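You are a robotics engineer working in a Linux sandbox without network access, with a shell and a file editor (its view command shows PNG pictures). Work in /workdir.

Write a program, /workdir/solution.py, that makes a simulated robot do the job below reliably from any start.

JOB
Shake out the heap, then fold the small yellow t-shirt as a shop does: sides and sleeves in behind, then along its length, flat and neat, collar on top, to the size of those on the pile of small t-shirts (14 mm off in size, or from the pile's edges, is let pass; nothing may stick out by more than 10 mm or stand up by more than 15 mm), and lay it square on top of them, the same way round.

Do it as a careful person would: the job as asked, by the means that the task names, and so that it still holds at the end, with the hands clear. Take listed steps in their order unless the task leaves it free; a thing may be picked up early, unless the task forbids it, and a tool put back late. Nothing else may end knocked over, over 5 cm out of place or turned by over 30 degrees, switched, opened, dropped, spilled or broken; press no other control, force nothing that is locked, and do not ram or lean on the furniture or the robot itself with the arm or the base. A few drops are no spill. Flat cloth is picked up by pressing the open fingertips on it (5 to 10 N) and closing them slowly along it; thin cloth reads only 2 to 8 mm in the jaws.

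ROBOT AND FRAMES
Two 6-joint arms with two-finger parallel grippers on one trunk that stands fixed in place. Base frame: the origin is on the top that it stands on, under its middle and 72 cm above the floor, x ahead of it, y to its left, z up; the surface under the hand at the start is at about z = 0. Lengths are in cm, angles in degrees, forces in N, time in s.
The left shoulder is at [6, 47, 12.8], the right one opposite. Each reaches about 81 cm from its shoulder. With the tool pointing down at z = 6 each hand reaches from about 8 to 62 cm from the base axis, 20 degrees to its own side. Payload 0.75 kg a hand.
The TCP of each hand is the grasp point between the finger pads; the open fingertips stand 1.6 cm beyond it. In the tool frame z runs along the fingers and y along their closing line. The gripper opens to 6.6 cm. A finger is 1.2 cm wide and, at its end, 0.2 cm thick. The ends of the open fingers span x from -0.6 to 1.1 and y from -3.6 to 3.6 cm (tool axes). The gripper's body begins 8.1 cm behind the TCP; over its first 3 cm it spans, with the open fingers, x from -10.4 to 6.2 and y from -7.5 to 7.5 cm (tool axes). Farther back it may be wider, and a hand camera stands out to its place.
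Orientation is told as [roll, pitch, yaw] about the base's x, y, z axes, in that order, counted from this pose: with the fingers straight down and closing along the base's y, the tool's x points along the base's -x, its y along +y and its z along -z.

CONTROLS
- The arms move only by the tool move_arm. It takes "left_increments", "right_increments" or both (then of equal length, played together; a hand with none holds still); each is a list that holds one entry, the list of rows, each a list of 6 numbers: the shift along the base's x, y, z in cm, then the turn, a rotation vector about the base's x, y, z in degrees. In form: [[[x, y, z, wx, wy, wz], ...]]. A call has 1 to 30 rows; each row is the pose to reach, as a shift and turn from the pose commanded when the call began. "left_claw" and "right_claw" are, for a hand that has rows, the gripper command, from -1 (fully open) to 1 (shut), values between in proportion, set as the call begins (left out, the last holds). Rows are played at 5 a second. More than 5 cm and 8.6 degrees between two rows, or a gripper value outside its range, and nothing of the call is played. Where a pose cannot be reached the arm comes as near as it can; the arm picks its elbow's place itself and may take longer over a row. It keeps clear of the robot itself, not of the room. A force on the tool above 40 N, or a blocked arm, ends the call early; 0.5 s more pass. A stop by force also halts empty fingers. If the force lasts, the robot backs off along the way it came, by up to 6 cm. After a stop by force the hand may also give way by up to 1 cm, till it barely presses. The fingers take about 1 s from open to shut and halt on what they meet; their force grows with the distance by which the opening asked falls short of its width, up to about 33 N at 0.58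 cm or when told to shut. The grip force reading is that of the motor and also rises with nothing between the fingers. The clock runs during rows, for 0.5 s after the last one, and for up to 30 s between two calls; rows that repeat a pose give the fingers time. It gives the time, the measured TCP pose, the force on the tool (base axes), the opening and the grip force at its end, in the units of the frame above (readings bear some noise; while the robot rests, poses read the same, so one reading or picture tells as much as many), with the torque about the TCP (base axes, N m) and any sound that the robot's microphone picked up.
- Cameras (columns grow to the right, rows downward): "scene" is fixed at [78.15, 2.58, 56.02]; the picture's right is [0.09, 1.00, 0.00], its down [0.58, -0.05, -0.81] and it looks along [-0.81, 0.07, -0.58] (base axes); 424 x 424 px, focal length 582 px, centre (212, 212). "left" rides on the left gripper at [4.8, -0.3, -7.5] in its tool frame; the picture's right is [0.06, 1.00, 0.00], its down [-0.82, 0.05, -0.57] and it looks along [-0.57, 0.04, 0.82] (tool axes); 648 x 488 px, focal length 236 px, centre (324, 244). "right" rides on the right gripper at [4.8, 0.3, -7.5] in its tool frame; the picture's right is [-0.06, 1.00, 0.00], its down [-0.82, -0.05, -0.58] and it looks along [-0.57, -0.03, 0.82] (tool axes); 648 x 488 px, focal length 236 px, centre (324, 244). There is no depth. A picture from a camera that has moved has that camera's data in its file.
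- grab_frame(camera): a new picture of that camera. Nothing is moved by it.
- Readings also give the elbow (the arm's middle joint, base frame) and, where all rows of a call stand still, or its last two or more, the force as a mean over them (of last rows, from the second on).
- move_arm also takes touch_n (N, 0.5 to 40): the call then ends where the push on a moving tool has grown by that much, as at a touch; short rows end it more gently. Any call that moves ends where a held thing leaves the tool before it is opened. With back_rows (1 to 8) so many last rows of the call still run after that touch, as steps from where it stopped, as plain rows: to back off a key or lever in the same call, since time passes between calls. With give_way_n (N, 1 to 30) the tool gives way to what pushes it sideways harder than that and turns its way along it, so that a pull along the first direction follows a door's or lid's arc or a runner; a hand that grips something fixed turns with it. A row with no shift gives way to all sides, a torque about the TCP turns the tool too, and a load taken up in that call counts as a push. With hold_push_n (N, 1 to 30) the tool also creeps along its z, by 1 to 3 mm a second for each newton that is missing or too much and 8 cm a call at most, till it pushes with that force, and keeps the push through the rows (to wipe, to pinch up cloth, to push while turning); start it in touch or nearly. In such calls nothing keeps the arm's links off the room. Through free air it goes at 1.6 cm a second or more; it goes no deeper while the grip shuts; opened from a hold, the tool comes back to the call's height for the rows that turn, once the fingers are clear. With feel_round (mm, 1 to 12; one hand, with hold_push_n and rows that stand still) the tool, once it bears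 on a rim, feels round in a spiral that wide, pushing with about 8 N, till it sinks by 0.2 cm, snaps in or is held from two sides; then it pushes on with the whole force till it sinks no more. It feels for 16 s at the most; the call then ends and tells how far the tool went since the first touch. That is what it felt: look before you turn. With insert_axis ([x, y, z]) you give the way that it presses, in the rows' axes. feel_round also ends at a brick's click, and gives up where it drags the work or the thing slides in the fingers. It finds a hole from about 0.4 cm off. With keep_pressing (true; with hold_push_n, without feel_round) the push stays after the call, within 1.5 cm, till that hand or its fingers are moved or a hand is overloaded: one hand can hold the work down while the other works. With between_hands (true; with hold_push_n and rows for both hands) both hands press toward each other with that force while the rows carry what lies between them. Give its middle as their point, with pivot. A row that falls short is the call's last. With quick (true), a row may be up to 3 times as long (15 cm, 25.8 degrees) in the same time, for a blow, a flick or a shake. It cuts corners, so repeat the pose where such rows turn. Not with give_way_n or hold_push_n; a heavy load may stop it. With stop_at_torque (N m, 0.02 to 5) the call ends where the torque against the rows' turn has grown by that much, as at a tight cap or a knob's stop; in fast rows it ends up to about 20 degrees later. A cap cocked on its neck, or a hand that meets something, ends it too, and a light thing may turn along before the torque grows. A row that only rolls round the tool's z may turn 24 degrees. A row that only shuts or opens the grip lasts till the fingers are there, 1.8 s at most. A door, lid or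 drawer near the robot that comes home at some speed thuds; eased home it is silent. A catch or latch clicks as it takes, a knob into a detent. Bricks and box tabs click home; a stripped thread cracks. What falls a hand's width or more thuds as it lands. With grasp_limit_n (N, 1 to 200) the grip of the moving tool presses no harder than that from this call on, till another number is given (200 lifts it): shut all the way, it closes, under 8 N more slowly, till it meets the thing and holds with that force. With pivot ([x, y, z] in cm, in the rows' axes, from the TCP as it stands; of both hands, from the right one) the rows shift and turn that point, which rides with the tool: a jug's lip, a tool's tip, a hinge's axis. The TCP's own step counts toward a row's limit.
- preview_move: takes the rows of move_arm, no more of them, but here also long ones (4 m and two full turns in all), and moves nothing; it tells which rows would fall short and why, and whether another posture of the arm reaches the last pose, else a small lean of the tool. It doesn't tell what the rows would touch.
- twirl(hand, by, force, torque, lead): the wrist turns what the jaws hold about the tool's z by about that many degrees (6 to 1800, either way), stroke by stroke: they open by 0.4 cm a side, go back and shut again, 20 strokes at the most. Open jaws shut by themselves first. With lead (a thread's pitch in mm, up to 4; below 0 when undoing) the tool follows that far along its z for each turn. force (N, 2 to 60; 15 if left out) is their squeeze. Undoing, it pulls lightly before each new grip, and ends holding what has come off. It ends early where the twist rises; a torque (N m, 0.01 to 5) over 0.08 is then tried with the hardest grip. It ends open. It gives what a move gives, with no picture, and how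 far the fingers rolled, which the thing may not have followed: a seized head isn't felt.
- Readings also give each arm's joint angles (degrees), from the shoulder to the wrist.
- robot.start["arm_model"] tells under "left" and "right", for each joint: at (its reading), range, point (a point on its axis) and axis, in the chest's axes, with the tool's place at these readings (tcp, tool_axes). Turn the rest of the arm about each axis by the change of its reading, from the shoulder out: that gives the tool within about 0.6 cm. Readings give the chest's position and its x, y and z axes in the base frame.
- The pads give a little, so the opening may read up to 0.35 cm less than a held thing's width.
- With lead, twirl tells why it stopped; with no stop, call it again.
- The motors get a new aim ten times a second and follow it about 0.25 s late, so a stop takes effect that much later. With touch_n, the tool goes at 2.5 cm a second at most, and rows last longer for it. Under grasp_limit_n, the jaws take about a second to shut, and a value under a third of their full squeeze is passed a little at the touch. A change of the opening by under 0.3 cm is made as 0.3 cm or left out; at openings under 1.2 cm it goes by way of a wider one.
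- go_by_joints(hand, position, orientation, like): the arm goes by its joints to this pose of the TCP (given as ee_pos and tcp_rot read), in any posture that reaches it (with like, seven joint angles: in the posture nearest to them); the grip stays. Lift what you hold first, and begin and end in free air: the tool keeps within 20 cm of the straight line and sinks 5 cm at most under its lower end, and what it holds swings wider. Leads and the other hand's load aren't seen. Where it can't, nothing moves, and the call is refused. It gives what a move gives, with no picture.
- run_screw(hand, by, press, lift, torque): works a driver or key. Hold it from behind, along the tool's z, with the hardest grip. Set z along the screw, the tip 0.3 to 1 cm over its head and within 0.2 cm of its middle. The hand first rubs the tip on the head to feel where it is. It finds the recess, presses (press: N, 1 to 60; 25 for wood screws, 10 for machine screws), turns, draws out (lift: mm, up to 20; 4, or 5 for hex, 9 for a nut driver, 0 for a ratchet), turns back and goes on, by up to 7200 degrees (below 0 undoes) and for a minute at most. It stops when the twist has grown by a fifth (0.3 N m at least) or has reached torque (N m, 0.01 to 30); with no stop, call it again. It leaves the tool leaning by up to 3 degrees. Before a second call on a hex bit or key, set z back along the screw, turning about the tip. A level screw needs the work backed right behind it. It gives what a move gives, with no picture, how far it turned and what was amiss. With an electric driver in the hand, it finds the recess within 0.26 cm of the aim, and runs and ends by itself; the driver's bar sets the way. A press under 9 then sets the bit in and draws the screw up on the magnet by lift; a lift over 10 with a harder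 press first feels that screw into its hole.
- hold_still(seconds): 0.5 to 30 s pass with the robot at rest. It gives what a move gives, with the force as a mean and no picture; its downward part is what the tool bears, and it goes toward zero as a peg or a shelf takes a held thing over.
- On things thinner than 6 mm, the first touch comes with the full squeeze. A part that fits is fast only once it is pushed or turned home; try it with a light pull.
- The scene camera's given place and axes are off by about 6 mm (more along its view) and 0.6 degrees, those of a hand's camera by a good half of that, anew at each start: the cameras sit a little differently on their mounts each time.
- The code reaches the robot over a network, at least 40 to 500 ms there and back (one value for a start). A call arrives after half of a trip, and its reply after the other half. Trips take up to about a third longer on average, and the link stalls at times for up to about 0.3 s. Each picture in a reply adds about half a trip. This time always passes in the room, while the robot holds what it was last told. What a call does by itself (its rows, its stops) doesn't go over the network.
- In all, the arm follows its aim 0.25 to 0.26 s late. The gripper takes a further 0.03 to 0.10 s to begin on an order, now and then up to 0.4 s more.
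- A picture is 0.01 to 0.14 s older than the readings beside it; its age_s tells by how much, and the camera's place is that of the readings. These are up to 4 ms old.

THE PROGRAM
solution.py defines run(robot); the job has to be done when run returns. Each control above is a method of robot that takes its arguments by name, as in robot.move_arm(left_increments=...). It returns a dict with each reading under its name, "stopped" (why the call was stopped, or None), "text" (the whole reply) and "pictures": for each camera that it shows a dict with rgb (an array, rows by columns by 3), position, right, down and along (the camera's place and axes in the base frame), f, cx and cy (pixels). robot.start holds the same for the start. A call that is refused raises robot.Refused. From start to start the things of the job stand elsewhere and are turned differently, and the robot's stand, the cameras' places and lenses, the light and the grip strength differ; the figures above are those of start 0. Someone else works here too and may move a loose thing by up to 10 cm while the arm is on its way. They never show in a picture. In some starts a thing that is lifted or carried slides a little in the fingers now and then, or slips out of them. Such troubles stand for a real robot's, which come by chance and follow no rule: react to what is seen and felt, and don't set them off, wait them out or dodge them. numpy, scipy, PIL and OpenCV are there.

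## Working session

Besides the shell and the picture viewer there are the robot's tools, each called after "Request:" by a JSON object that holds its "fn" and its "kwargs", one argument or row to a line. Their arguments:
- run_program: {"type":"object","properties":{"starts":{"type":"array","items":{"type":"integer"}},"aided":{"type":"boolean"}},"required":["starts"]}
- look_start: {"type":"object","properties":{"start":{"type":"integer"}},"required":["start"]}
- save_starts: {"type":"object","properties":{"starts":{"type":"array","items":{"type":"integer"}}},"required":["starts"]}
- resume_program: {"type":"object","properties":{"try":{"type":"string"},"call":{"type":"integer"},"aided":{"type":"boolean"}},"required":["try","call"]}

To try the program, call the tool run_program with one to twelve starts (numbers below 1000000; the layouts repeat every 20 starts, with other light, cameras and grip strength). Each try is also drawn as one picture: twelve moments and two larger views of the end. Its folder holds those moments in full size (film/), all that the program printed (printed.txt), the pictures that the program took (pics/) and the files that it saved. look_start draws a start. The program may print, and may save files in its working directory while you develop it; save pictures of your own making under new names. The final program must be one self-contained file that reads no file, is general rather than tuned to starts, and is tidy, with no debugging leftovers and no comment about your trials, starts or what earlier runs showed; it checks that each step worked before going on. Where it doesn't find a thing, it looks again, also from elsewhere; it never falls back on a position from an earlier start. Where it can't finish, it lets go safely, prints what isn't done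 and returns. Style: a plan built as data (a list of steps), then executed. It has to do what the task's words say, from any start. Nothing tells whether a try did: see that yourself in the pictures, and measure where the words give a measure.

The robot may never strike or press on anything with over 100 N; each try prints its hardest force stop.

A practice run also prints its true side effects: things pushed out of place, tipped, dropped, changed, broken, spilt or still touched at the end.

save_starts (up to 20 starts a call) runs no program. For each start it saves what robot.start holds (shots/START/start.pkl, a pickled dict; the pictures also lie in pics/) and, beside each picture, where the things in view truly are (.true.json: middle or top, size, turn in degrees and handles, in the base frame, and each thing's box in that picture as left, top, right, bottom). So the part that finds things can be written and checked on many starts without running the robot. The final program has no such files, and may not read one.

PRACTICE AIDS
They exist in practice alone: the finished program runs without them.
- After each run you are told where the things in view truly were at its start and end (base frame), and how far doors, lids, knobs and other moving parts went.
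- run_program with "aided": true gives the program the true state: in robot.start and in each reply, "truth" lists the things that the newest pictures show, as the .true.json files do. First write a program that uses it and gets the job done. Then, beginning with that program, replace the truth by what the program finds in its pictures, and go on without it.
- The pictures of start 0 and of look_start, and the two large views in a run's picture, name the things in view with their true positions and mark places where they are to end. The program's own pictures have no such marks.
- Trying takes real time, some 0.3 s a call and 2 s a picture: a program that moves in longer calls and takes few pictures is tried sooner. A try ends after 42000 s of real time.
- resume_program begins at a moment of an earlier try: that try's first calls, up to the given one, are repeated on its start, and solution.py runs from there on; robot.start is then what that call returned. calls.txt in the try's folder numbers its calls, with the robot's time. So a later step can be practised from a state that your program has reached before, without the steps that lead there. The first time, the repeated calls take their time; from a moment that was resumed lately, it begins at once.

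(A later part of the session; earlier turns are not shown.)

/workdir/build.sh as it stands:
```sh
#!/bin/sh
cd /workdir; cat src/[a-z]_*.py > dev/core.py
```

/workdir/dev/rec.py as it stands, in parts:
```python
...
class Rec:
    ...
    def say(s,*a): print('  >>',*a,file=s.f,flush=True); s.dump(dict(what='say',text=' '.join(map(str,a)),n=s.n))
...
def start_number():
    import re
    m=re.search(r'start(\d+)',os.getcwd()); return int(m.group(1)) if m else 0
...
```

```bash
cd /workdir; cat src/e_find.py src/g_push.py src/h_routes.py; ls runs | tail -3
```

```text
# ---------------------------------------------------------------- the flowers and the pile

FLOWERS_DOWN, FLOWERS_APART, FLOWERS_ON_PILE = 7.8, 4.35, 0.5
PILE_WIDTH, PILE_LENGTH, PILE_HEIGHT, STACK_HEIGHT = 16.3, 17.8, 4.0, 6.0
MOST_OFF, MOST_OUT, MOST_UP, BLUR = 1.4, 1.0, 1.5, 0.3  # What the job lets pass, and how unsure a measure is.


def sheet(across, down, pace=CELL):
    """Evenly spaced places between these bounds."""
    return np.stack(np.meshgrid(np.arange(*across, pace), np.arange(*down, pace)), -1)


def flowers(view, ground, grid):
    """The middles of the flowers that a view shows on cloth of one colour, as points of a grid."""
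    count, labels, stats, _ = cv2.connectedComponentsWithStats(np.uint8(view.sample(view.petal, grid) > 0.5))
    ground = view.sample(ground, grid)
    blobs = [labels == k for k in range(1, count) if 0.5 < stats[k, cv2.CC_STAT_AREA] * CELL ** 2 < 16]
    return [grid[blob].mean(0) for blob in blobs if ground[grown(blob, 7) & ~grown(blob, 3)].mean() > 0.6]


def flowers_face_up(cloth, frame):
    return any(sum(norm(frame.place(spot) - (0, FLOWERS_DOWN)) < 7
                   for spot in flowers(view, view.yellow, MAP + cloth.z * UP)) >= 2 for view in cloth.views)


def front_faces_away(view, left, right):
    """Whether a shirt that hangs by its hem from these points has its front away from the robot; None if hidden."""
    along, middle = unit(left - right), (left + right) / 2
    grid = middle + sheet((-12, 12), (14, 46)) @ [along, -UP]
    facing = unit(at(view.place - middle)) @ cross(along, UP)
    found = len(flowers(view, view.yellow, grid))
    if abs(facing) < 0.3 or found == 1:
        return None
    if found:
        return bool(facing > 0)
    yellow, wood = (view.sample(colour, grid[:, 28:-28]).mean(1) for colour in (view.yellow, view.wood))
    collar = np.argmax(wood > 0.6)
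    return bool(facing < 0) if collar > 50 and yellow[:collar - 20].min() > 0.8 else None


def pile_in(view):
    """The pile, known by the row of flowers on its white top shirt and by the shade of that shirt's collar."""
    def collar_shade(frame):
        places = sheet((-6.5, 6.5), (-6.5, -1.5))
        light, ring = view.sample(view.light, frame.point(places)), norm((places - (0, -8)) / (5.2, 5.5))
        shade = np.median(light[ring > 1.05]) - np.median(light[(ring > 0.7) & (ring < 0.95)])
        return shade if view.sample(view.white, frame.point(places)).mean() > 0.9 else 0.03

    spots = flowers(view, view.white, MAP + (PILE_HEIGHT - 0.25) * UP)
    for first, middle, last in itertools.permutations(spots, 3):
        if abs(norm(last - first) - 2 * FLOWERS_APART) < 1.3 and norm((first + last) / 2 - middle) < 0.8:
            row = max((Frame((first + middle + last) / 3, azimuth(last - first) + side) for side in (90, -90)),
                      key=collar_shade)
            return Box(at(row.point((-FLOWERS_ON_PILE, 0))), wrap(row.up), PILE_WIDTH, PILE_LENGTH)
    return None


def surface(views, frame):
    """The heights of the yellow cloth that the first view shows, from how its grain is shifted in the others."""
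    places = sheet((-12, 12), (-12, 12), CELL / 2)
    grid = frame.point(places) + STACK_HEIGHT * UP
    lights = [view.sample(view.light, grid) for view in views]
    grains = [np.uint8(np.clip(128 + 1200 * (blur(light, 1) - blur(light, 6)), 0, 255)) for light in lights]
    slants = [(places - frame.place(view.place)) / (view.place[2] - STACK_HEIGHT) for view in views]
    flow = cv2.DISOpticalFlow_create(cv2.DISOPTICAL_FLOW_PRESET_MEDIUM)
    rises = [CELL / 2 * dot(flow.calc(grains[0], grain, None), parallax) / dot(parallax, parallax)
             for grain, parallax in zip(grains, slants - slants[0]) if norm(parallax).min() > 0.15]
    inside = shrunk(views[0].sample(views[0].yellow, grid) > 0.5, 5)
    return STACK_HEIGHT + (np.median(rises, 0)[inside] if rises and inside.any() else np.zeros(1))


def edge_reach(cloth, pile, direction):
    """How far the cloth's edge lies from the pile's middle, at most and mostly, seen from as near over it as can be."""
    found = []
    for view, sight in zip(cloth.views, cloth.sights):
        reach = (sight.outline - pile.centre)[sight.in_sight & (sight.normals @ direction > 0.5)] @ direction
        if len(reach) > 12:
            aside = (view.place - pile.centre) @ direction - reach.max()
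            found.append((reach.max(), np.median(reach), 1 / (3 + abs(aside)) ** 3))
    if not found:
        raise Spoilt("the shirt is not on the pile")
    return np.average(np.array(found)[:, :2], 0, np.array(found)[:, 2])


def faults(cloth, pile):
    """What is amiss with the folded shirt on the pile, in words."""
    (top, _), left, bottom, right = (edge_reach(cloth, pile, heading(pile.up + 90 * k)) for k in range(4))
    offs = np.array([[left[0], right[0]], [top, bottom[0]]]) - [[pile.width / 2], [pile.length / 2]]
    heights = surface(cloth.views, pile.frame)
    measures = [("is {:.0f} mm off in size", abs(offs.sum(1)).max(), MOST_OFF),
                ("is {:.0f} mm off the pile's edge", abs(offs).max(), MOST_OFF),
                ("sticks out by {:.0f} mm", max(most - mostly for most, mostly in (left, bottom, right)), MOST_OUT),
                ("stands up by {:.0f} mm", np.percentile(heights, 99.5) - np.median(heights), MOST_UP)]
    found = [words.format(10 * value) for words, value, most in measures if value > most + BLUR]
    if not flowers_face_up(cloth, Frame(pile.frame.point((0, -pile.length / 2)), pile.up)):
        found.append("does not show its front")
    faults.note = np.round(offs, 1).tolist(), [round(m[1], 1) for m in measures], np.round(np.percentile(heights, [50, 99.5]), 1)  # DEV
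    return found


# ---------------------------------------------------------------- sliding the pile

PUSH_HEIGHT, TURN_DRAG = 1.0, 27.0


class Push(NamedTuple):
    """Two fingertips slide the pile along an arc: where they meet it, and the azimuth in which they face it."""
    pile: Box
    goal: Box
    touch: np.ndarray
    facing: float
    risk: float

    def at_part(self, part):
        """The place of the touch, and the pile's turn, after so much of the way."""
        spin, chord = wrap(self.goal.up - self.pile.up), self.goal.centre - self.pile.centre
        stretch = part * np.sinc(part * spin / 360) / np.sinc(spin / 360)
        centre = self.pile.centre + stretch * turn((part - 1) * spin / 2 * UP) @ chord
        return centre + turn(part * spin * UP) @ (self.touch - self.pile.centre), part * spin


def plan_push(pile, goal):
    """The push along one arc to the goal. Its risk is under 1 where the fingers neither slip nor lose touch."""
    spin, chord = wrap(goal.up - pile.up), goal.centre - pile.centre
    course = azimuth(chord) - spin / 2
    quarter = round(wrap(course - pile.up) / 90)
    facing = pile.up + 90 * quarter
    depth, breadth = (pile.width, pile.length) if quarter % 2 else (pile.length, pile.width)
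    slant = np.radians(wrap(course - facing))
    lever = -TURN_DRAG * np.radians(spin) / max(norm(chord), 0.1) / np.cos(slant) - depth / 2 * np.tan(slant)
    along = np.clip(lever, 5 - breadth / 2, breadth / 2 - 5)
    risk = max(abs(slant) / 0.4, abs(lever - along) / 1.5, abs(spin) / max(norm(chord), 0.1) / 4)
    return Push(pile, goal, pile.centre - depth / 2 * heading(facing) + along * heading(facing + 90), facing, risk)


def push_poses(push):
    """A hand and its poses: high before the pile, low before it, along the arc, back from it and high again."""
    for lean, hand, flip in itertools.product((22, 15, 8), HANDS[::-1], (0, 180)):
        def pose(part, back, z):
            touch, spin = push.at_part(part)
            facing = push.facing + spin
            return Pose(at(touch - back * heading(facing), z), attitude(facing + flip, lean, facing))

        poses = [pose(0, 3.5, 13), pose(0, 3, 4), pose(0, 2.5, PUSH_HEIGHT),
                 *(pose(part, 0.6, PUSH_HEIGHT) for part in np.linspace(0, 1, 7)), pose(1, 3, 1.5), pose(1, 5, 13)]
        if all(in_reach(hand, p) for p in poses) and all(passable({hand: a}, {hand: b}) for a, b in zip(poses, poses[1:])):
            with contextlib.suppress(Setback):
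                way(PARK, {hand: poses[-1]})
                return hand, way(PARK, {hand: poses[0]}), [{hand: p} for p in poses[1:]]
    raise Setback("no hand can push the pile that way")


def out_of_hand(pile):
    """By how much the pile stands too far for the left hand, or too near to the trunk for the right one."""
    stretch = max(norm(at(pile.frame.point((4.5, down)) - SHOULDER["left"])) for down in (-9, 9.5))
    return max(stretch - 68.3, 2 * (21 - pile.frame.point((-5.8, 9.5))[0]))


def pushes_into_reach(pile, outline):
    """Pushes that bring the pile within reach of both hands and keep it off the outline, with their costs."""
    for x, y, spin in itertools.product(range(22, 40), range(-26, -10), range(-25, 46, 5)):
        goal = pile._replace(centre=at((x, y)), up=pile.up + spin)
        if out_of_hand(goal) < 0 and goal.beyond(outline).min() > 2.5:
            push = plan_push(pile, goal)
            yield (max(push.risk, 0.5) + norm(goal.centre - pile.centre) / 25 + abs(spin) / 100
                   + max(out_of_hand(goal), -2) / 4 + max(x - 29, 0) / 15), push


def pushes_toward(pile, home):
    """Pushes that end at or near the pile's own place, or else half way there, with their costs."""
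    for part, x, y, spin in itertools.product((1, 0.5), *[(-6, -4, -2, -1, 0, 1, 2, 4, 6)] * 2, range(-24, 25, 6)):
        push = plan_push(pile, pile._replace(centre=pile.centre + part * (home.centre - pile.centre) + (x, y, 0),
                                             up=pile.up + part * wrap(home.up - pile.up) + spin))
        yield 4 * max(push.risk, 0.7) + np.hypot(x, y) + abs(spin) / 6 - 10 * part, push


# ---------------------------------------------------------------- the routes of the hands

class Lay(NamedTuple):
    """How a hanging shirt is drawn out on the table: where the hands end, their course and how long their run is."""
    end: np.ndarray
    course: float
    run: float

    @property
    def line(self):
        """The azimuth from the right hand to the left one."""
        return (self.course + 120) % 180 - 30


AWAY, SIDEWAYS, INWARD = Lay(at((46.5, 4.5)), 0, 30), Lay(at((27, -5.5)), -90, 21.5), Lay(at((14, 3)), 192, 35)
END_DROP, HEM_DROP, HEM_SPAN, WIDEST_SPAN = 28, 33, 23.5, 36
FOLDING_PLACE = Frame(at((47.05, 6.4)), 12.0)
# How far from the middle line the right (-1) and the left (1) side are creased, at the collar and at the hem.
# The creases run together, so that the lower half stays hidden behind the upper one.
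CREASES = {-1: (6.1, 5.4), 1: (6.7, 5.2)}
SIDE_LIFTS = {-1: (13.3, 10.0), 1: (12.3, 9.0)}
LIFT_INSET, LIFT_GAP, UPPER_HALF = 1.6, 6.5, 18.5


class Hang:
    """A shirt that hangs from both hands by its drop."""

    def __init__(self, grips, drop, span=None):
        self.points, self.drop = {hand: grip.point for hand, grip in grips.items()}, drop
        apart = self.points["left"] - self.points["right"]
        self.line, self.span = 90 + wrap(azimuth(apart) - 90), span or min(norm(apart) - 2, WIDEST_SPAN)

    def held(self, middle, z, line, slack=0.0, lean=0.0, toward=0.0):
        return {hand: wish(at(middle + SIDE[hand] * (self.span - slack) / 2 * heading(line), z),
                           line - self.line, lean, toward) for hand in HANDS}

    def lift(self, middle=MIDDLE, line=90):
        start, spin = np.mean(list(self.points.values()), 0), line - self.line
        return [{hand: wish(at(point + 0.2 * (middle - start), 7)) for hand, point in self.points.items()},
                self.held((start + middle) / 2, self.drop / 2 + 7, self.line + 0.3 * spin, 1),
                self.held(middle, self.drop + 3, self.line + 0.7 * spin), self.held(middle, self.drop + 5, line)]

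    def lay(self, lay, lean=0.0, brush=0.0):
        """The last station is where the opened fingers brush to."""
        stations = ((lay.run, self.drop + 2.5, 0, 0), (lay.run - 0.5, min(self.drop, lay.run) - 0.5, 0, 0),
                    (6, 3.5, 0.5, 0.7), (0, 0.9, 1, 1), (-brush, 1.4, 1, 1))
        return [self.held(lay.end - back * heading(lay.course), z, lay.line, slack, part * lean, lay.course + 180)
                for back, z, slack, part in stations]


def showing_places(hang, yaws, scene):
    """Where to hang the shirt so that the scene camera sees its lower end past the arms; the best first."""
    found = []
    for x, y, line in itertools.product((24, 30, 36, 42), (0, 6, 12), (70, 90, 110)):
        with contextlib.suppress(Setback):
            poses = eased({hand: Pose(tip, rot @ attitude(yaws[hand]))
                           for hand, (tip, rot) in hang.held(at((x, y)), hang.drop + 5, line).items()})
            targets = np.array([(x, y, z) + side * heading(line) for z in (2, 22) for side in (-5, 5)])
            sight = np.linspace(targets, scene.place, 25).reshape(-1, 1, 3)
            clear = min((norm(sight - arm_balls(*item)) - RADII).min() for item in poses.items())
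            inside = (scene.centre - abs(scene.pixels(targets) - scene.centre)).min()
            square = abs(unit(at(scene.place - (x, y, 0))) @ heading(line + 90))
            detour = norm(at((x, y)) - MIDDLE) / 40 + abs(line - 90) / 150
            found.append((min(clear, 4) / 4 + min(inside, 20) / 30 + 2 * min(square, 0.8) - detour, at((x, y)), line))
    return [place[1:] for place in sorted(found, key=lambda place: -place[0])]


def extent(patch, frame, axis, where, band=1.0):
    """The outline's least and greatest place across (axis 0) or down (axis 1), within a band of the other axis."""
    places = frame.place(patch.outline)
    within = places[abs(places[:, 1 - axis] - where) < band, axis]
    if not len(within):
        raise Spoilt("the shirt is out of shape")
    return within.min(), within.max()


def crease(side, down):
    return np.interp(down, [0, HEM_MIDDLE[1]], CREASES[side])


def side_grips(patch, frame, side):
    """At both ends of the crease: on the shoulder and on the hem."""
    shoulder, hem = CREASES[side]
    top, bottom = extent(patch, frame, 1, side * shoulder, 0.6)[0], extent(patch, frame, 1, side * hem, 0.6)[1]
    return [Grip(frame.point((shoulder, top + 1.7), side), frame.up + 90, 15, 3.0),
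            Grip(frame.point((hem, bottom - 1.0), side), frame.up + 45 * side, 15, 3.4)]


def side_route(grips, frame, goal, side):
    """Lifts the crease till side and sleeve hang from it, then carries it out over them to its place in the goal."""
    def wishes(grip):
        across, down = frame.place(grip.point)
        height = np.interp(down, [0, HEM_MIDDLE[1]], SIDE_LIFTS[side])
        for out, z, leaning, stretch, part in ((-2, 3, 0, 0.5, 0), *[(-height, height, 0.4, 0.9, 0)] * 2,
                                               (-6.8, 5.8, 0.8, 0.9, 0), (-4.5, 3.4, 1, 0.9, 0.15),
                                               (-1, 1.3, 1, 0.5, 1), (0, 1.9, 1, 0.5, 1)):
            place = across + side * out, down + stretch * np.sign(down - HEM_MIDDLE[1] / 2)
            yield wish(at((1 - part) * frame.point(place) + part * goal.point(place), z),
                       part * wrap(goal.up - frame.up), 30 * leaning, frame.up - 90 * side)

    return [dict(zip(grips, station)) for station in zip(*map(wishes, grips.values()))]


def length_route(grips, fold, pile):
    """Lifts the strip by its fold, sets both hanging ends on the pile's collar edge and draws the fold to the other."""
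    ridge = LIFT_GAP / 2 - 0.7
    drop, end = UPPER_HALF - ridge, PILE_LENGTH / 2 - 0.6 - ridge
    sides = {hand: fold.place(grip.point)[0] for hand, grip in grips.items()}
    sides = {hand: across + 0.2 * np.sign(across) for hand, across in sides.items()}
    up = [{hand: wish(at(fold.point((across, 0)), z)) for hand, across in sides.items()}
          for z in (6, PILE_HEIGHT + drop + 1.5)]
    down = [{hand: wish(at(pile.frame.point((across, place)), PILE_HEIGHT + z), wrap(pile.up - fold.up), lean, pile.up)
             for hand, across in sides.items()}
            for place, z, lean in ((-9.2, drop + 1.5, 0), (-8.8, drop - 1.8, 0), (-3.8, drop - 5.8, 6), (end - 4.4, 4.2, 21),
                                   (end, 1.4, 30), (end + ridge + 1.5, 2.3, 30))]
    return up + down
012_start53
012_start54
012_start58
```

```bash
cd /workdir; cat > solution.py <<'EOF'
import sys; sys.path.insert(0,'/workdir/dev')
import core, time, traceback
from rec import Rec, start_number
STARTS=[61,62,65,68,69,70,71,77,78,60,66,67]
A={-1:(6.1,5.4),1:(6.7,5.2)}; B={-1:(6.3,4.8),1:(6.9,4.6)}; C={-1:(6.0,6.0),1:(6.5,5.8)}
V=[(A,1.1),(A,1.7),(B,1.1),(B,1.7),(C,1.1),(C,1.7),(A,1.4),(B,1.4),(C,1.4),(A,1.4),(B,1.4),(C,1.4)]
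def run(robot):
    R=Rec(robot,limit=100); n=start_number(); k=STARTS.index(n) if n in STARTS else n%12
    core.CREASES,core.LIFT_INSET=V[k]; R.say('variant',V[k])
    try: core.run(R)
    except TimeoutError: R.say('timeout')
    except Exception: R.say('crash',traceback.format_exc())
EOF
./build.sh; python -c "import sys; sys.path.insert(0,'dev'); import core; print('ok')"; rm -rf dev/src013; cp -r src dev/src013
```

```text
ok
```

Request:
{"fn": "run_program", "kwargs": {
  "starts": [61,62,65,68,69,70,71,77,78,60,66,67],
  "aided": true
}}

```text
start 61: the program ran to its end; ended at 416 s after 220 calls; force stops 0; side effects: nieta pile was pushed out of place; nieta tee is still touched; picture: runs/013_start61/film.png
truly, at the start (base frame, cm): small yellow t-shirt middle [35.6, 7.6, 2.1], its own corners (two of the hem, then the upper outer ends) [[36.0, 17.5, 0.2], [32.7, 13.5, 2.2], [23.3, 8.7, 0.3], [43.9, 2.1, 0.1]], the middle of its top edge [26.8, 5.0, 0.8], 26% lying open; top towel arm middle [71.7, 31.3, 35.0], turned to 12.0 degrees (shut 0.0, open 122.0); glass cloth middle [74.2, 21.5, 16.1], its own corners [[80.5, 31.3, 5.9], [66.7, 13.7, 5.7], [67.9, 12.6, 6.0], [82.0, 29.5, 6.0]], 13% lying open; lowest towel arm middle [76.5, 24.4, 26.0], turned to 42.0 degrees (shut 0.0, open 122.0); folded white t-shirt middle [27.6, -42.1, 3.0], turned -107.0 degrees; folded pink t-shirt middle [27.8, -42.4, 1.0], turned -108.0 degrees
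truly, at the end (base frame, cm): small yellow t-shirt middle [29.1, 3.4, 0.9], its own corners (two of the hem, then the upper outer ends) [[11.7, 2.4, 0.2], [12.0, -2.7, 0.2], [36.2, 2.4, 0.1], [38.2, 6.7, 1.2]], the middle of its top edge [44.3, 5.9, 0.3], 46% lying open; folded pink t-shirt middle [29.3, -18.8, 1.0], turned -63.0 degrees; folded white t-shirt middle [28.7, -19.1, 3.0], turned -62.0 degrees
truly, parts that move: top towel arm turns from 0 (shut) to 122 (open) degrees: 12 at the start, 12 to 12 on the way, 12 at the end; lowest towel arm turns from 0 (shut) to 122 (open) degrees: 42 at the start, 42 to 42 on the way, 42 at the end; second towel arm turns from 0 (shut) to 122 (open) degrees: 77 at the start, 77 to 77 on the way, 77 at the end
Could not fold one side and its sleeve in behind: stopped in row 3 (left hand): the held thing left the tool; the commanded pose is now the measured one
Could not fold the shirt along its length onto the pile: the folded shirt is 33 mm off in size and is 26 mm off the pile's edge and sticks out by 26 mm

start 62: the program ran to its end; ended at 334 s after 197 calls; force stops 0; side effects: nieta tee is still touched; picture: runs/013_start62/film.png
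truly, at the start (base frame, cm): small yellow t-shirt middle [35.2, 7.4, 2.1], its own corners (two of the hem, then the upper outer ends) [[25.3, 8.2, 0.2], [29.2, 4.8, 2.2], [33.6, -4.8, 0.3], [41.0, 15.5, 0.1]], the middle of its top edge [37.5, -1.5, 0.8], 26% lying open; folded white t-shirt middle [33.8, -41.1, 3.0], turned -75.0 degrees; folded pink t-shirt middle [34.1, -41.3, 1.0], turned -77.0 degrees
truly, at the end (base frame, cm): small yellow t-shirt middle [30.0, 5.2, 0.7], its own corners (two of the hem, then the upper outer ends) [[11.3, 9.1, 1.3], [13.1, -1.6, 1.0], [36.7, 6.6, 0.1], [34.4, 21.0, 0.1]], the middle of its top edge [45.1, 7.0, 1.1], 66% lying open; glass cloth middle [74.2, 21.5, 16.1], its own corners [[80.5, 31.3, 5.9], [66.7, 13.7, 5.7], [67.9, 12.6, 6.0], [82.0, 29.5, 6.0]], 13% lying open
truly, parts that move: lowest towel arm turns from 0 (shut) to 122 (open) degrees: 42 at the start, 42 to 42 on the way, 42 at the end; top towel arm turns from 0 (shut) to 122 (open) degrees: 12 at the start, 12 to 12 on the way, 12 at the end
Could not fold the shirt along its length onto the pile: the folded shirt sticks out by 27 mm
Could not shake the shirt out and lay it face up: stopped in row 2 (right hand): the held thing left the tool; the commanded pose is now the measured one

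start 65: the program ran to its end; ended at 394 s after 215 calls; force stops 1, the hardest at 52 N; side effects: nieta tee is still touched; picture: runs/013_start65/film.png
truly, at the start (base frame, cm): small yellow t-shirt middle [35.2, 7.4, 2.1], its own corners (two of the hem, then the upper outer ends) [[25.3, 8.2, 0.2], [29.2, 4.8, 2.2], [33.6, -4.8, 0.3], [41.0, 15.5, 0.1]], the middle of its top edge [37.4, -1.5, 0.8], 26% lying open; folded white t-shirt middle [28.9, -29.0, 3.0], turned -58.0 degrees; folded pink t-shirt middle [29.3, -29.1, 1.0], turned -59.0 degrees; glass cloth middle [74.2, 21.5, 16.1], its own corners [[80.5, 31.3, 5.9], [66.7, 13.7, 5.7], [67.9, 12.6, 6.0], [82.0, 29.5, 6.0]], 13% lying open; lowest towel arm middle [76.5, 24.4, 26.0], turned to 42.0 degrees (shut 0.0, open 122.0)
truly, at the end (base frame, cm): small yellow t-shirt middle [35.7, 3.8, 0.6], its own corners (two of the hem, then the upper outer ends) [[19.9, 16.9, 0.2], [20.6, -9.0, 0.2], [43.9, -15.6, 0.6], [44.8, 23.6, 0.7]], the middle of its top edge [35.3, 4.1, 1.2], 72% lying open; folded white t-shirt middle [30.0, -27.5, 3.0], turned -64.0 degrees; folded pink t-shirt middle [30.0, -27.6, 1.0], turned -65.0 degrees
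truly, parts that move: lowest towel arm turns from 0 (shut) to 122 (open) degrees: 42 at the start, 42 to 42 on the way, 42 at the end; top towel arm turns from 0 (shut) to 122 (open) degrees: 12 at the start, 12 to 12 on the way, 12 at the end; second towel arm turns from 0 (shut) to 122 (open) degrees: 77 at the start, 77 to 77 on the way, 77 at the end
Could not slide the pile to where both hands reach it: stopped in row 6 (right hand): the force on the tool passed its limit at 52 N (the readings are from after the stop); the commanded pose is now the measured one
Could not fold the shirt along its length onto the pile: the folded shirt is 22 mm off in size and sticks out by 24 mm

start 68: the program ran to its end; ended at 387 s after 243 calls; force stops 0; side effects: nieta tee is still touched; picture: runs/013_start68/film.png
truly, at the start (base frame, cm): small yellow t-shirt middle [35.2, 7.3, 2.1], its own corners (two of the hem, then the upper outer ends) [[26.0, 3.6, 0.2], [31.0, 2.3, 2.2], [39.2, -4.4, 0.3], [36.8, 17.1, 0.1]], the middle of its top edge [41.2, 0.3, 0.8], 27% lying open; folded white t-shirt middle [30.1, -40.9, 3.0], turned -78.0 degrees; folded pink t-shirt middle [30.5, -41.1, 1.0], turned -79.0 degrees; glass cloth middle [74.2, 21.5, 16.1], its own corners [[80.5, 31.3, 5.9], [66.7, 13.7, 5.7], [67.9, 12.6, 6.0], [82.0, 29.5, 6.0]], 13% lying open; lowest towel arm middle [76.5, 24.4, 26.0], turned to 42.0 degrees (shut 0.0, open 122.0)
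truly, at the end (base frame, cm): small yellow t-shirt middle [29.6, 5.6, 0.5], its own corners (two of the hem, then the upper outer ends) [[10.4, 14.9, 0.2], [14.1, -9.2, 0.2], [37.8, -6.4, 0.1], [34.2, 20.0, 0.1]], the middle of its top edge [45.2, 8.1, 0.2], 92% lying open; glass cloth middle [74.2, 21.5, 16.1], its own corners [[80.5, 31.3, 5.9], [66.7, 13.7, 5.7], [67.9, 12.6, 6.0], [82.0, 29.5, 6.0]], 13% lying open
truly, parts that move: lowest towel arm turns from 0 (shut) to 122 (open) degrees: 42 at the start, 42 to 42 on the way, 42 at the end; top towel arm turns from 0 (shut) to 122 (open) degrees: 12 at the start, 12 to 12 on the way, 12 at the end
Could not fold one side and its sleeve in behind: the cloth is not in the fingers
Could not fold the shirt along its length onto the pile: the folded shirt is 18 mm off the pile's edge and sticks out by 16 mm and stands up by 19 mm
Could not shake the shirt out and lay it face up: the shirt is no longer where it was seen
Could not shake the shirt out and lay it face up: the shirt is no longer where it was seen

start 69: the program ran to its end; ended at 510 s after 342 calls; force stops 1, the hardest at 40 N; side effects: nieta pile was pushed out of place; nieta pile was pushed out of place; picture: runs/013_start69/film.png
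truly, at the start (base frame, cm): small yellow t-shirt middle [35.2, 7.3, 2.1], its own corners (two of the hem, then the upper outer ends) [[25.3, 6.5, 0.2], [29.7, 3.8, 2.2], [35.7, -4.9, 0.3], [39.5, 16.3, 0.1]], the middle of its top edge [38.9, -1.0, 0.8], 27% lying open; folded white t-shirt middle [31.1, -24.8, 3.0], turned -127.0 degrees; folded pink t-shirt middle [31.2, -25.2, 1.0], turned -128.0 degrees; glass cloth middle [74.2, 21.5, 16.1], its own corners [[80.5, 31.3, 5.9], [66.7, 13.7, 5.7], [67.9, 12.6, 6.0], [82.0, 29.5, 6.0]], 13% lying open; lowest towel arm middle [76.5, 24.4, 26.0], turned to 42.0 degrees (shut 0.0, open 122.0)
truly, at the end (base frame, cm): small yellow t-shirt middle [33.5, 2.8, 5.0], its own corners (two of the hem, then the upper outer ends) [[42.1, 7.9, 4.0], [36.9, -4.4, 4.0], [39.1, -2.7, 5.2], [39.8, 4.3, 4.5]], the middle of its top edge [41.4, 1.2, 4.7], 26% lying open; folded pink t-shirt middle [33.7, -4.1, 1.0], turned -98.0 degrees
truly, parts that move: lowest towel arm turns from 0 (shut) to 122 (open) degrees: 42 at the start, 42 to 42 on the way, 42 at the end; second towel arm turns from 0 (shut) to 122 (open) degrees: 77 at the start, 77 to 77 on the way, 77 at the end; top towel arm turns from 0 (shut) to 122 (open) degrees: 12 at the start, 12 to 12 on the way, 12 at the end
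Could not slide the pile to where both hands reach it: stopped in row 5 (right hand): the force on the tool passed its limit at 40 N (the readings are from after the stop); the commanded pose is now the measured one
Could not fold the shirt along its length onto the pile: stopped in row 23 (left hand): the held thing left the tool; the commanded pose is now the measured one
Could not fold the shirt along its length onto the pile: the shirt is bunched up
Could not slide the pile back to its place: the pile is not in sight
Could not slide the pile back to its place: the pile is not in sight
Could not slide the pile back to its place: the pile is not in sight
Could not slide the pile back to its place: the pile is not in sight
Could not slide the pile back to its place: the pile is not in sight
Could not slide the pile back to its place: the pile is not in sight
Could not slide the pile back to its place: the pile is not in sight
Could not slide the pile back to its place: the pile is not in sight
Could not slide the pile back to its place: the pile is not in sight
Could not slide the pile back to its place: the pile is not in sight
Could not slide the pile back to its place: the pile is not in sight
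Could not slide the pile back to its place: the pile is not in sight
Could not slide the pile back to its place: the pile is not in sight
Not done: slide the pile back to its place; shake the shirt out and lay it face up; fold one side and its sleeve in behind; fold the other side and its sleeve in behind; slide the pile to where both hands reach it; fold the shirt along its length onto the pile; slide the pile back to its place; look the finished pile over
Could not slide the pile back to its place: the pile is not in sight
Not done: slide the pile back to its place

start 70: the program ran to its end; ended at 372 s after 213 calls; force stops 0; side effects: nieta tee is still touched; picture: runs/013_start70/film.png
truly, at the start (base frame, cm): small yellow t-shirt middle [35.4, 7.5, 2.1], its own corners (two of the hem, then the upper outer ends) [[29.2, 15.3, 0.2], [29.4, 10.1, 2.2], [25.4, 0.4, 0.3], [45.2, 8.9, 0.1]], the middle of its top edge [30.5, -0.2, 0.8], 27% lying open; folded white t-shirt middle [36.2, -32.7, 3.0], turned -53.0 degrees; folded pink t-shirt middle [36.6, -32.8, 1.0], turned -55.0 degrees; top towel arm middle [71.7, 31.3, 35.0], turned to 12.0 degrees (shut 0.0, open 122.0)
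truly, at the end (base frame, cm): small yellow t-shirt middle [30.2, 6.8, 0.7], its own corners (two of the hem, then the upper outer ends) [[10.6, 12.4, 0.4], [14.8, -2.5, 0.2], [38.8, 9.6, 0.1], [33.8, 24.1, 0.3]], the middle of its top edge [45.7, 7.2, 0.3], 71% lying open; glass cloth middle [74.2, 21.5, 16.1], its own corners [[80.5, 31.3, 5.9], [66.7, 13.7, 5.7], [67.9, 12.6, 6.0], [82.0, 29.5, 6.0]], 13% lying open; lowest towel arm middle [76.5, 24.4, 26.0], turned to 42.0 degrees (shut 0.0, open 122.0); folded white t-shirt middle [36.3, -31.0, 3.0], turned -61.0 degrees; folded pink t-shirt middle [36.6, -30.9, 1.0], turned -61.0 degrees
truly, parts that move: top towel arm turns from 0 (shut) to 122 (open) degrees: 12 at the start, 12 to 12 on the way, 12 at the end; lowest towel arm turns from 0 (shut) to 122 (open) degrees: 42 at the start, 42 to 42 on the way, 42 at the end
Could not fold the shirt along its length onto the pile: the folded shirt is 30 mm off in size and is 21 mm off the pile's edge

start 71: the program ran to its end; ended at 388 s after 241 calls; force stops 0; side effects: nieta pile was pushed out of place; nieta tee is still touched; picture: runs/013_start71/film.png
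truly, at the start (base frame, cm): small yellow t-shirt middle [35.3, 7.4, 2.1], its own corners (two of the hem, then the upper outer ends) [[25.7, 10.1, 0.2], [28.9, 6.0, 2.2], [31.3, -4.2, 0.3], [42.5, 14.3, 0.1]], the middle of its top edge [35.8, -1.7, 0.8], 27% lying open; folded white t-shirt middle [36.9, -30.6, 3.0], turned -96.0 degrees; folded pink t-shirt middle [37.1, -30.9, 1.0], turned -97.0 degrees; glass cloth middle [74.2, 21.5, 16.1], its own corners [[80.5, 31.3, 5.9], [66.7, 13.7, 5.7], [67.9, 12.6, 6.0], [82.0, 29.5, 6.0]], 13% lying open
truly, at the end (base frame, cm): small yellow t-shirt middle [30.2, 4.0, 1.0], its own corners (two of the hem, then the upper outer ends) [[13.8, 0.7, 0.2], [13.8, -5.4, 0.9], [39.0, 1.4, 0.1], [39.9, 7.6, 1.1]], the middle of its top edge [45.7, 7.3, 1.7], 47% lying open; folded white t-shirt middle [36.3, -15.0, 3.0], turned -72.0 degrees; folded pink t-shirt middle [36.7, -14.9, 1.0], turned -73.0 degrees
truly, parts that move: lowest towel arm turns from 0 (shut) to 122 (open) degrees: 42 at the start, 42 to 42 on the way, 42 at the end; top towel arm turns from 0 (shut) to 122 (open) degrees: 12 at the start, 12 to 12 on the way, 12 at the end; second towel arm turns from 0 (shut) to 122 (open) degrees: 77 at the start, 77 to 77 on the way, 77 at the end
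Could not fold one side and its sleeve in behind: the cloth is not in the fingers
Could not fold the shirt along its length onto the pile: the folded shirt is 40 mm off in size and is 39 mm off the pile's edge and sticks out by 22 mm
Could not fold one side and its sleeve in behind: the cloth is not in the fingers

start 77: the program ran to its end; ended at 209 s after 126 calls; force stops 0; side effects: none; picture: runs/013_start77/film.png
truly, at the start (base frame, cm): small yellow t-shirt middle [35.3, 7.5, 2.1], its own corners (two of the hem, then the upper outer ends) [[27.9, 14.2, 0.2], [29.0, 9.1, 2.2], [26.7, -1.2, 0.3], [44.8, 10.5, 0.1]], the middle of its top edge [31.8, -0.9, 0.8], 27% lying open; folded white t-shirt middle [35.3, -25.9, 3.0], turned -122.0 degrees; folded pink t-shirt middle [35.4, -26.3, 1.0], turned -123.0 degrees; top towel arm middle [71.7, 31.3, 35.0], turned to 12.0 degrees (shut 0.0, open 122.0)
truly, at the end (base frame, cm): small yellow t-shirt middle [35.3, -26.7, 5.4], its own corners (two of the hem, then the upper outer ends) [[41.6, -27.4, 5.1], [38.2, -32.8, 4.6], [40.9, -29.1, 4.1], [39.1, -31.2, 5.9]], the middle of its top edge [42.2, -32.1, 4.0], 29% lying open; folded white t-shirt middle [35.1, -26.6, 3.0], turned -123.0 degrees; top towel arm middle [71.7, 31.3, 35.0], turned to 12.0 degrees (shut 0.0, open 122.0)
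truly, parts that move: top towel arm turns from 0 (shut) to 122 (open) degrees: 12 at the start, 12 to 12 on the way, 12 at the end; lowest towel arm turns from 0 (shut) to 122 (open) degrees: 42 at the start, 42 to 42 on the way, 42 at the end
The shirt lies folded on the pile.

start 78: the program ran to its end; ended at 344 s after 205 calls; force stops 0; side effects: none; picture: runs/013_start78/film.png
truly, at the start (base frame, cm): small yellow t-shirt middle [35.2, 7.4, 2.1], its own corners (two of the hem, then the upper outer ends) [[25.3, 7.5, 0.2], [29.4, 4.3, 2.2], [34.5, -4.9, 0.3], [40.4, 15.9, 0.1]], the middle of its top edge [38.1, -1.3, 0.8], 27% lying open; folded white t-shirt middle [34.7, -31.8, 3.0], turned -89.0 degrees; folded pink t-shirt middle [35.1, -32.0, 1.0], turned -90.0 degrees; top towel arm middle [71.7, 31.3, 35.0], turned to 12.0 degrees (shut 0.0, open 122.0)
truly, at the end (base frame, cm): small yellow t-shirt middle [29.2, 10.6, 1.6], its own corners (two of the hem, then the upper outer ends) [[26.9, 1.6, 0.2], [35.9, 13.6, 0.2], [42.1, 24.9, 0.1], [16.1, -0.9, 0.1]], the middle of its top edge [30.5, 12.4, 0.7], 37% lying open
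truly, parts that move: top towel arm turns from 0 (shut) to 122 (open) degrees: 12 at the start, 12 to 12 on the way, 12 at the end; lowest towel arm turns from 0 (shut) to 122 (open) degrees: 42 at the start, 42 to 42 on the way, 42 at the end; second towel arm turns from 0 (shut) to 122 (open) degrees: 77 at the start, 77 to 77 on the way, 77 at the end
Could not fold the shirt along its length onto the pile: the folded shirt is 18 mm off in size and sticks out by 17 mm
Could not shake the shirt out and lay it face up: stopped in row 1 (right hand): the held thing left the tool; the commanded pose is now the measured one

start 60: the program ran to its end; ended at 317 s after 202 calls; force stops 0; side effects: nieta tee is still touched; picture: runs/013_start60/film.png
truly, at the start (base frame, cm): small yellow t-shirt middle [35.6, 7.1, 2.1], its own corners (two of the hem, then the upper outer ends) [[42.1, -0.5, 0.2], [41.7, 4.7, 2.2], [45.3, 14.6, 0.3], [25.8, 5.3, 0.1]], the middle of its top edge [40.3, 14.9, 0.8], 26% lying open; folded white t-shirt middle [29.0, -26.8, 3.0], turned -112.0 degrees; folded pink t-shirt middle [29.2, -27.2, 1.0], turned -113.0 degrees; top towel arm middle [71.7, 31.3, 35.0], turned to 12.0 degrees (shut 0.0, open 122.0); glass cloth middle [74.2, 21.5, 16.1], its own corners [[80.5, 31.3, 5.9], [66.7, 13.7, 5.7], [67.9, 12.6, 6.0], [82.0, 29.5, 6.0]], 13% lying open; lowest towel arm middle [76.5, 24.4, 26.0], turned to 42.0 degrees (shut 0.0, open 122.0)
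truly, at the end (base frame, cm): small yellow t-shirt middle [28.8, 6.0, 0.5], its own corners (two of the hem, then the upper outer ends) [[9.3, 14.4, 0.2], [13.8, -8.6, 0.7], [37.1, -3.8, 0.1], [36.2, 23.6, 0.7]], the middle of its top edge [44.1, 9.2, 0.4], 89% lying open; folded white t-shirt middle [28.7, -26.6, 3.0], turned -115.0 degrees; folded pink t-shirt middle [29.0, -26.8, 1.0], turned -116.0 degrees; glass cloth middle [74.2, 21.5, 16.1], its own corners [[80.5, 31.3, 5.9], [66.7, 13.7, 5.7], [67.9, 12.6, 6.0], [82.0, 29.5, 6.0]], 13% lying open
truly, parts that move: top towel arm turns from 0 (shut) to 122 (open) degrees: 12 at the start, 12 to 12 on the way, 12 at the end; lowest towel arm turns from 0 (shut) to 122 (open) degrees: 42 at the start, 42 to 42 on the way, 42 at the end; second towel arm turns from 0 (shut) to 122 (open) degrees: 77 at the start, 77 to 77 on the way, 77 at the end
Could not fold the shirt along its length onto the pile: row 11 steps farther than a row can; nothing moved
Could not fold the shirt along its length onto the pile: the shirt is bunched up
Could not shake the shirt out and lay it face up: the cloth is not in the fingers
Could not fold one side and its sleeve in behind: the cloth is not in the fingers

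start 66: the program ran to its end; ended at 356 s after 225 calls; force stops 0; side effects: nieta tee is still touched; picture: runs/013_start66/film.png
truly, at the start (base frame, cm): small yellow t-shirt middle [35.8, 7.2, 2.1], its own corners (two of the hem, then the upper outer ends) [[45.7, 6.8, 0.2], [41.7, 10.0, 2.2], [36.9, 19.5, 0.3], [30.3, -1.1, 0.1]], the middle of its top edge [33.2, 16.0, 0.8], 26% lying open; folded white t-shirt middle [30.0, -31.6, 3.0], turned -59.0 degrees; folded pink t-shirt middle [30.4, -31.6, 1.0], turned -60.0 degrees; top towel arm middle [71.7, 31.3, 35.0], turned to 12.0 degrees (shut 0.0, open 122.0)
truly, at the end (base frame, cm): small yellow t-shirt middle [40.0, 3.5, 0.7], its own corners (two of the hem, then the upper outer ends) [[27.4, -5.1, 0.8], [48.1, -11.8, 1.9], [31.5, 0.5, 0.1], [30.8, 19.2, 0.2]], the middle of its top edge [45.2, 16.9, 0.2], 57% lying open; folded pink t-shirt middle [28.0, -30.9, 1.0], turned -67.0 degrees
truly, parts that move: top towel arm turns from 0 (shut) to 122 (open) degrees: 12 at the start, 12 to 12 on the way, 12 at the end; second towel arm turns from 0 (shut) to 122 (open) degrees: 77 at the start, 77 to 77 on the way, 77 at the end; lowest towel arm turns from 0 (shut) to 122 (open) degrees: 42 at the start, 42 to 42 on the way, 42 at the end
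Could not fold the shirt along its length onto the pile: the folded shirt is 20 mm off in size and sticks out by 21 mm

start 67: the program ran to its end; ended at 446 s after 228 calls; force stops 0; side effects: nieta tee is still touched; picture: runs/013_start67/film.png
truly, at the start (base frame, cm): small yellow t-shirt middle [35.6, 7.0, 2.1], its own corners (two of the hem, then the upper outer ends) [[40.2, -1.8, 0.2], [41.0, 3.4, 2.2], [46.7, 12.2, 0.3], [25.6, 7.5, 0.1]], the middle of its top edge [41.8, 13.7, 0.8], 27% lying open; folded white t-shirt middle [25.7, -41.2, 3.0], turned -72.0 degrees; folded pink t-shirt middle [26.1, -41.4, 1.0], turned -74.0 degrees; glass cloth middle [74.2, 21.5, 16.1], its own corners [[80.5, 31.3, 5.9], [66.7, 13.7, 5.7], [67.9, 12.6, 6.0], [82.0, 29.5, 6.0]], 13% lying open; lowest towel arm middle [76.5, 24.4, 26.0], turned to 42.0 degrees (shut 0.0, open 122.0)
truly, at the end (base frame, cm): small yellow t-shirt middle [29.4, 5.6, 0.6], its own corners (two of the hem, then the upper outer ends) [[10.2, 15.6, 2.0], [14.0, -6.2, 0.5], [40.7, -8.2, 0.1], [29.0, 15.8, 0.1]], the middle of its top edge [44.8, 8.8, 0.5], 81% lying open; folded pink t-shirt middle [25.2, -40.9, 1.0], turned -77.0 degrees; folded white t-shirt middle [25.1, -41.0, 3.0], turned -76.0 degrees; gas ring board middle [52.9, -6.0, -19.7], turned -90.0 degrees
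truly, parts that move: lowest towel arm turns from 0 (shut) to 122 (open) degrees: 42 at the start, 42 to 42 on the way, 42 at the end; top towel arm turns from 0 (shut) to 122 (open) degrees: 12 at the start, 12 to 12 on the way, 12 at the end; second towel arm turns from 0 (shut) to 122 (open) degrees: 77 at the start, 77 to 77 on the way, 77 at the end
Could not fold the shirt along its length onto the pile: the folded shirt is 24 mm off in size and is 23 mm off the pile's edge and sticks out by 15 mm
```

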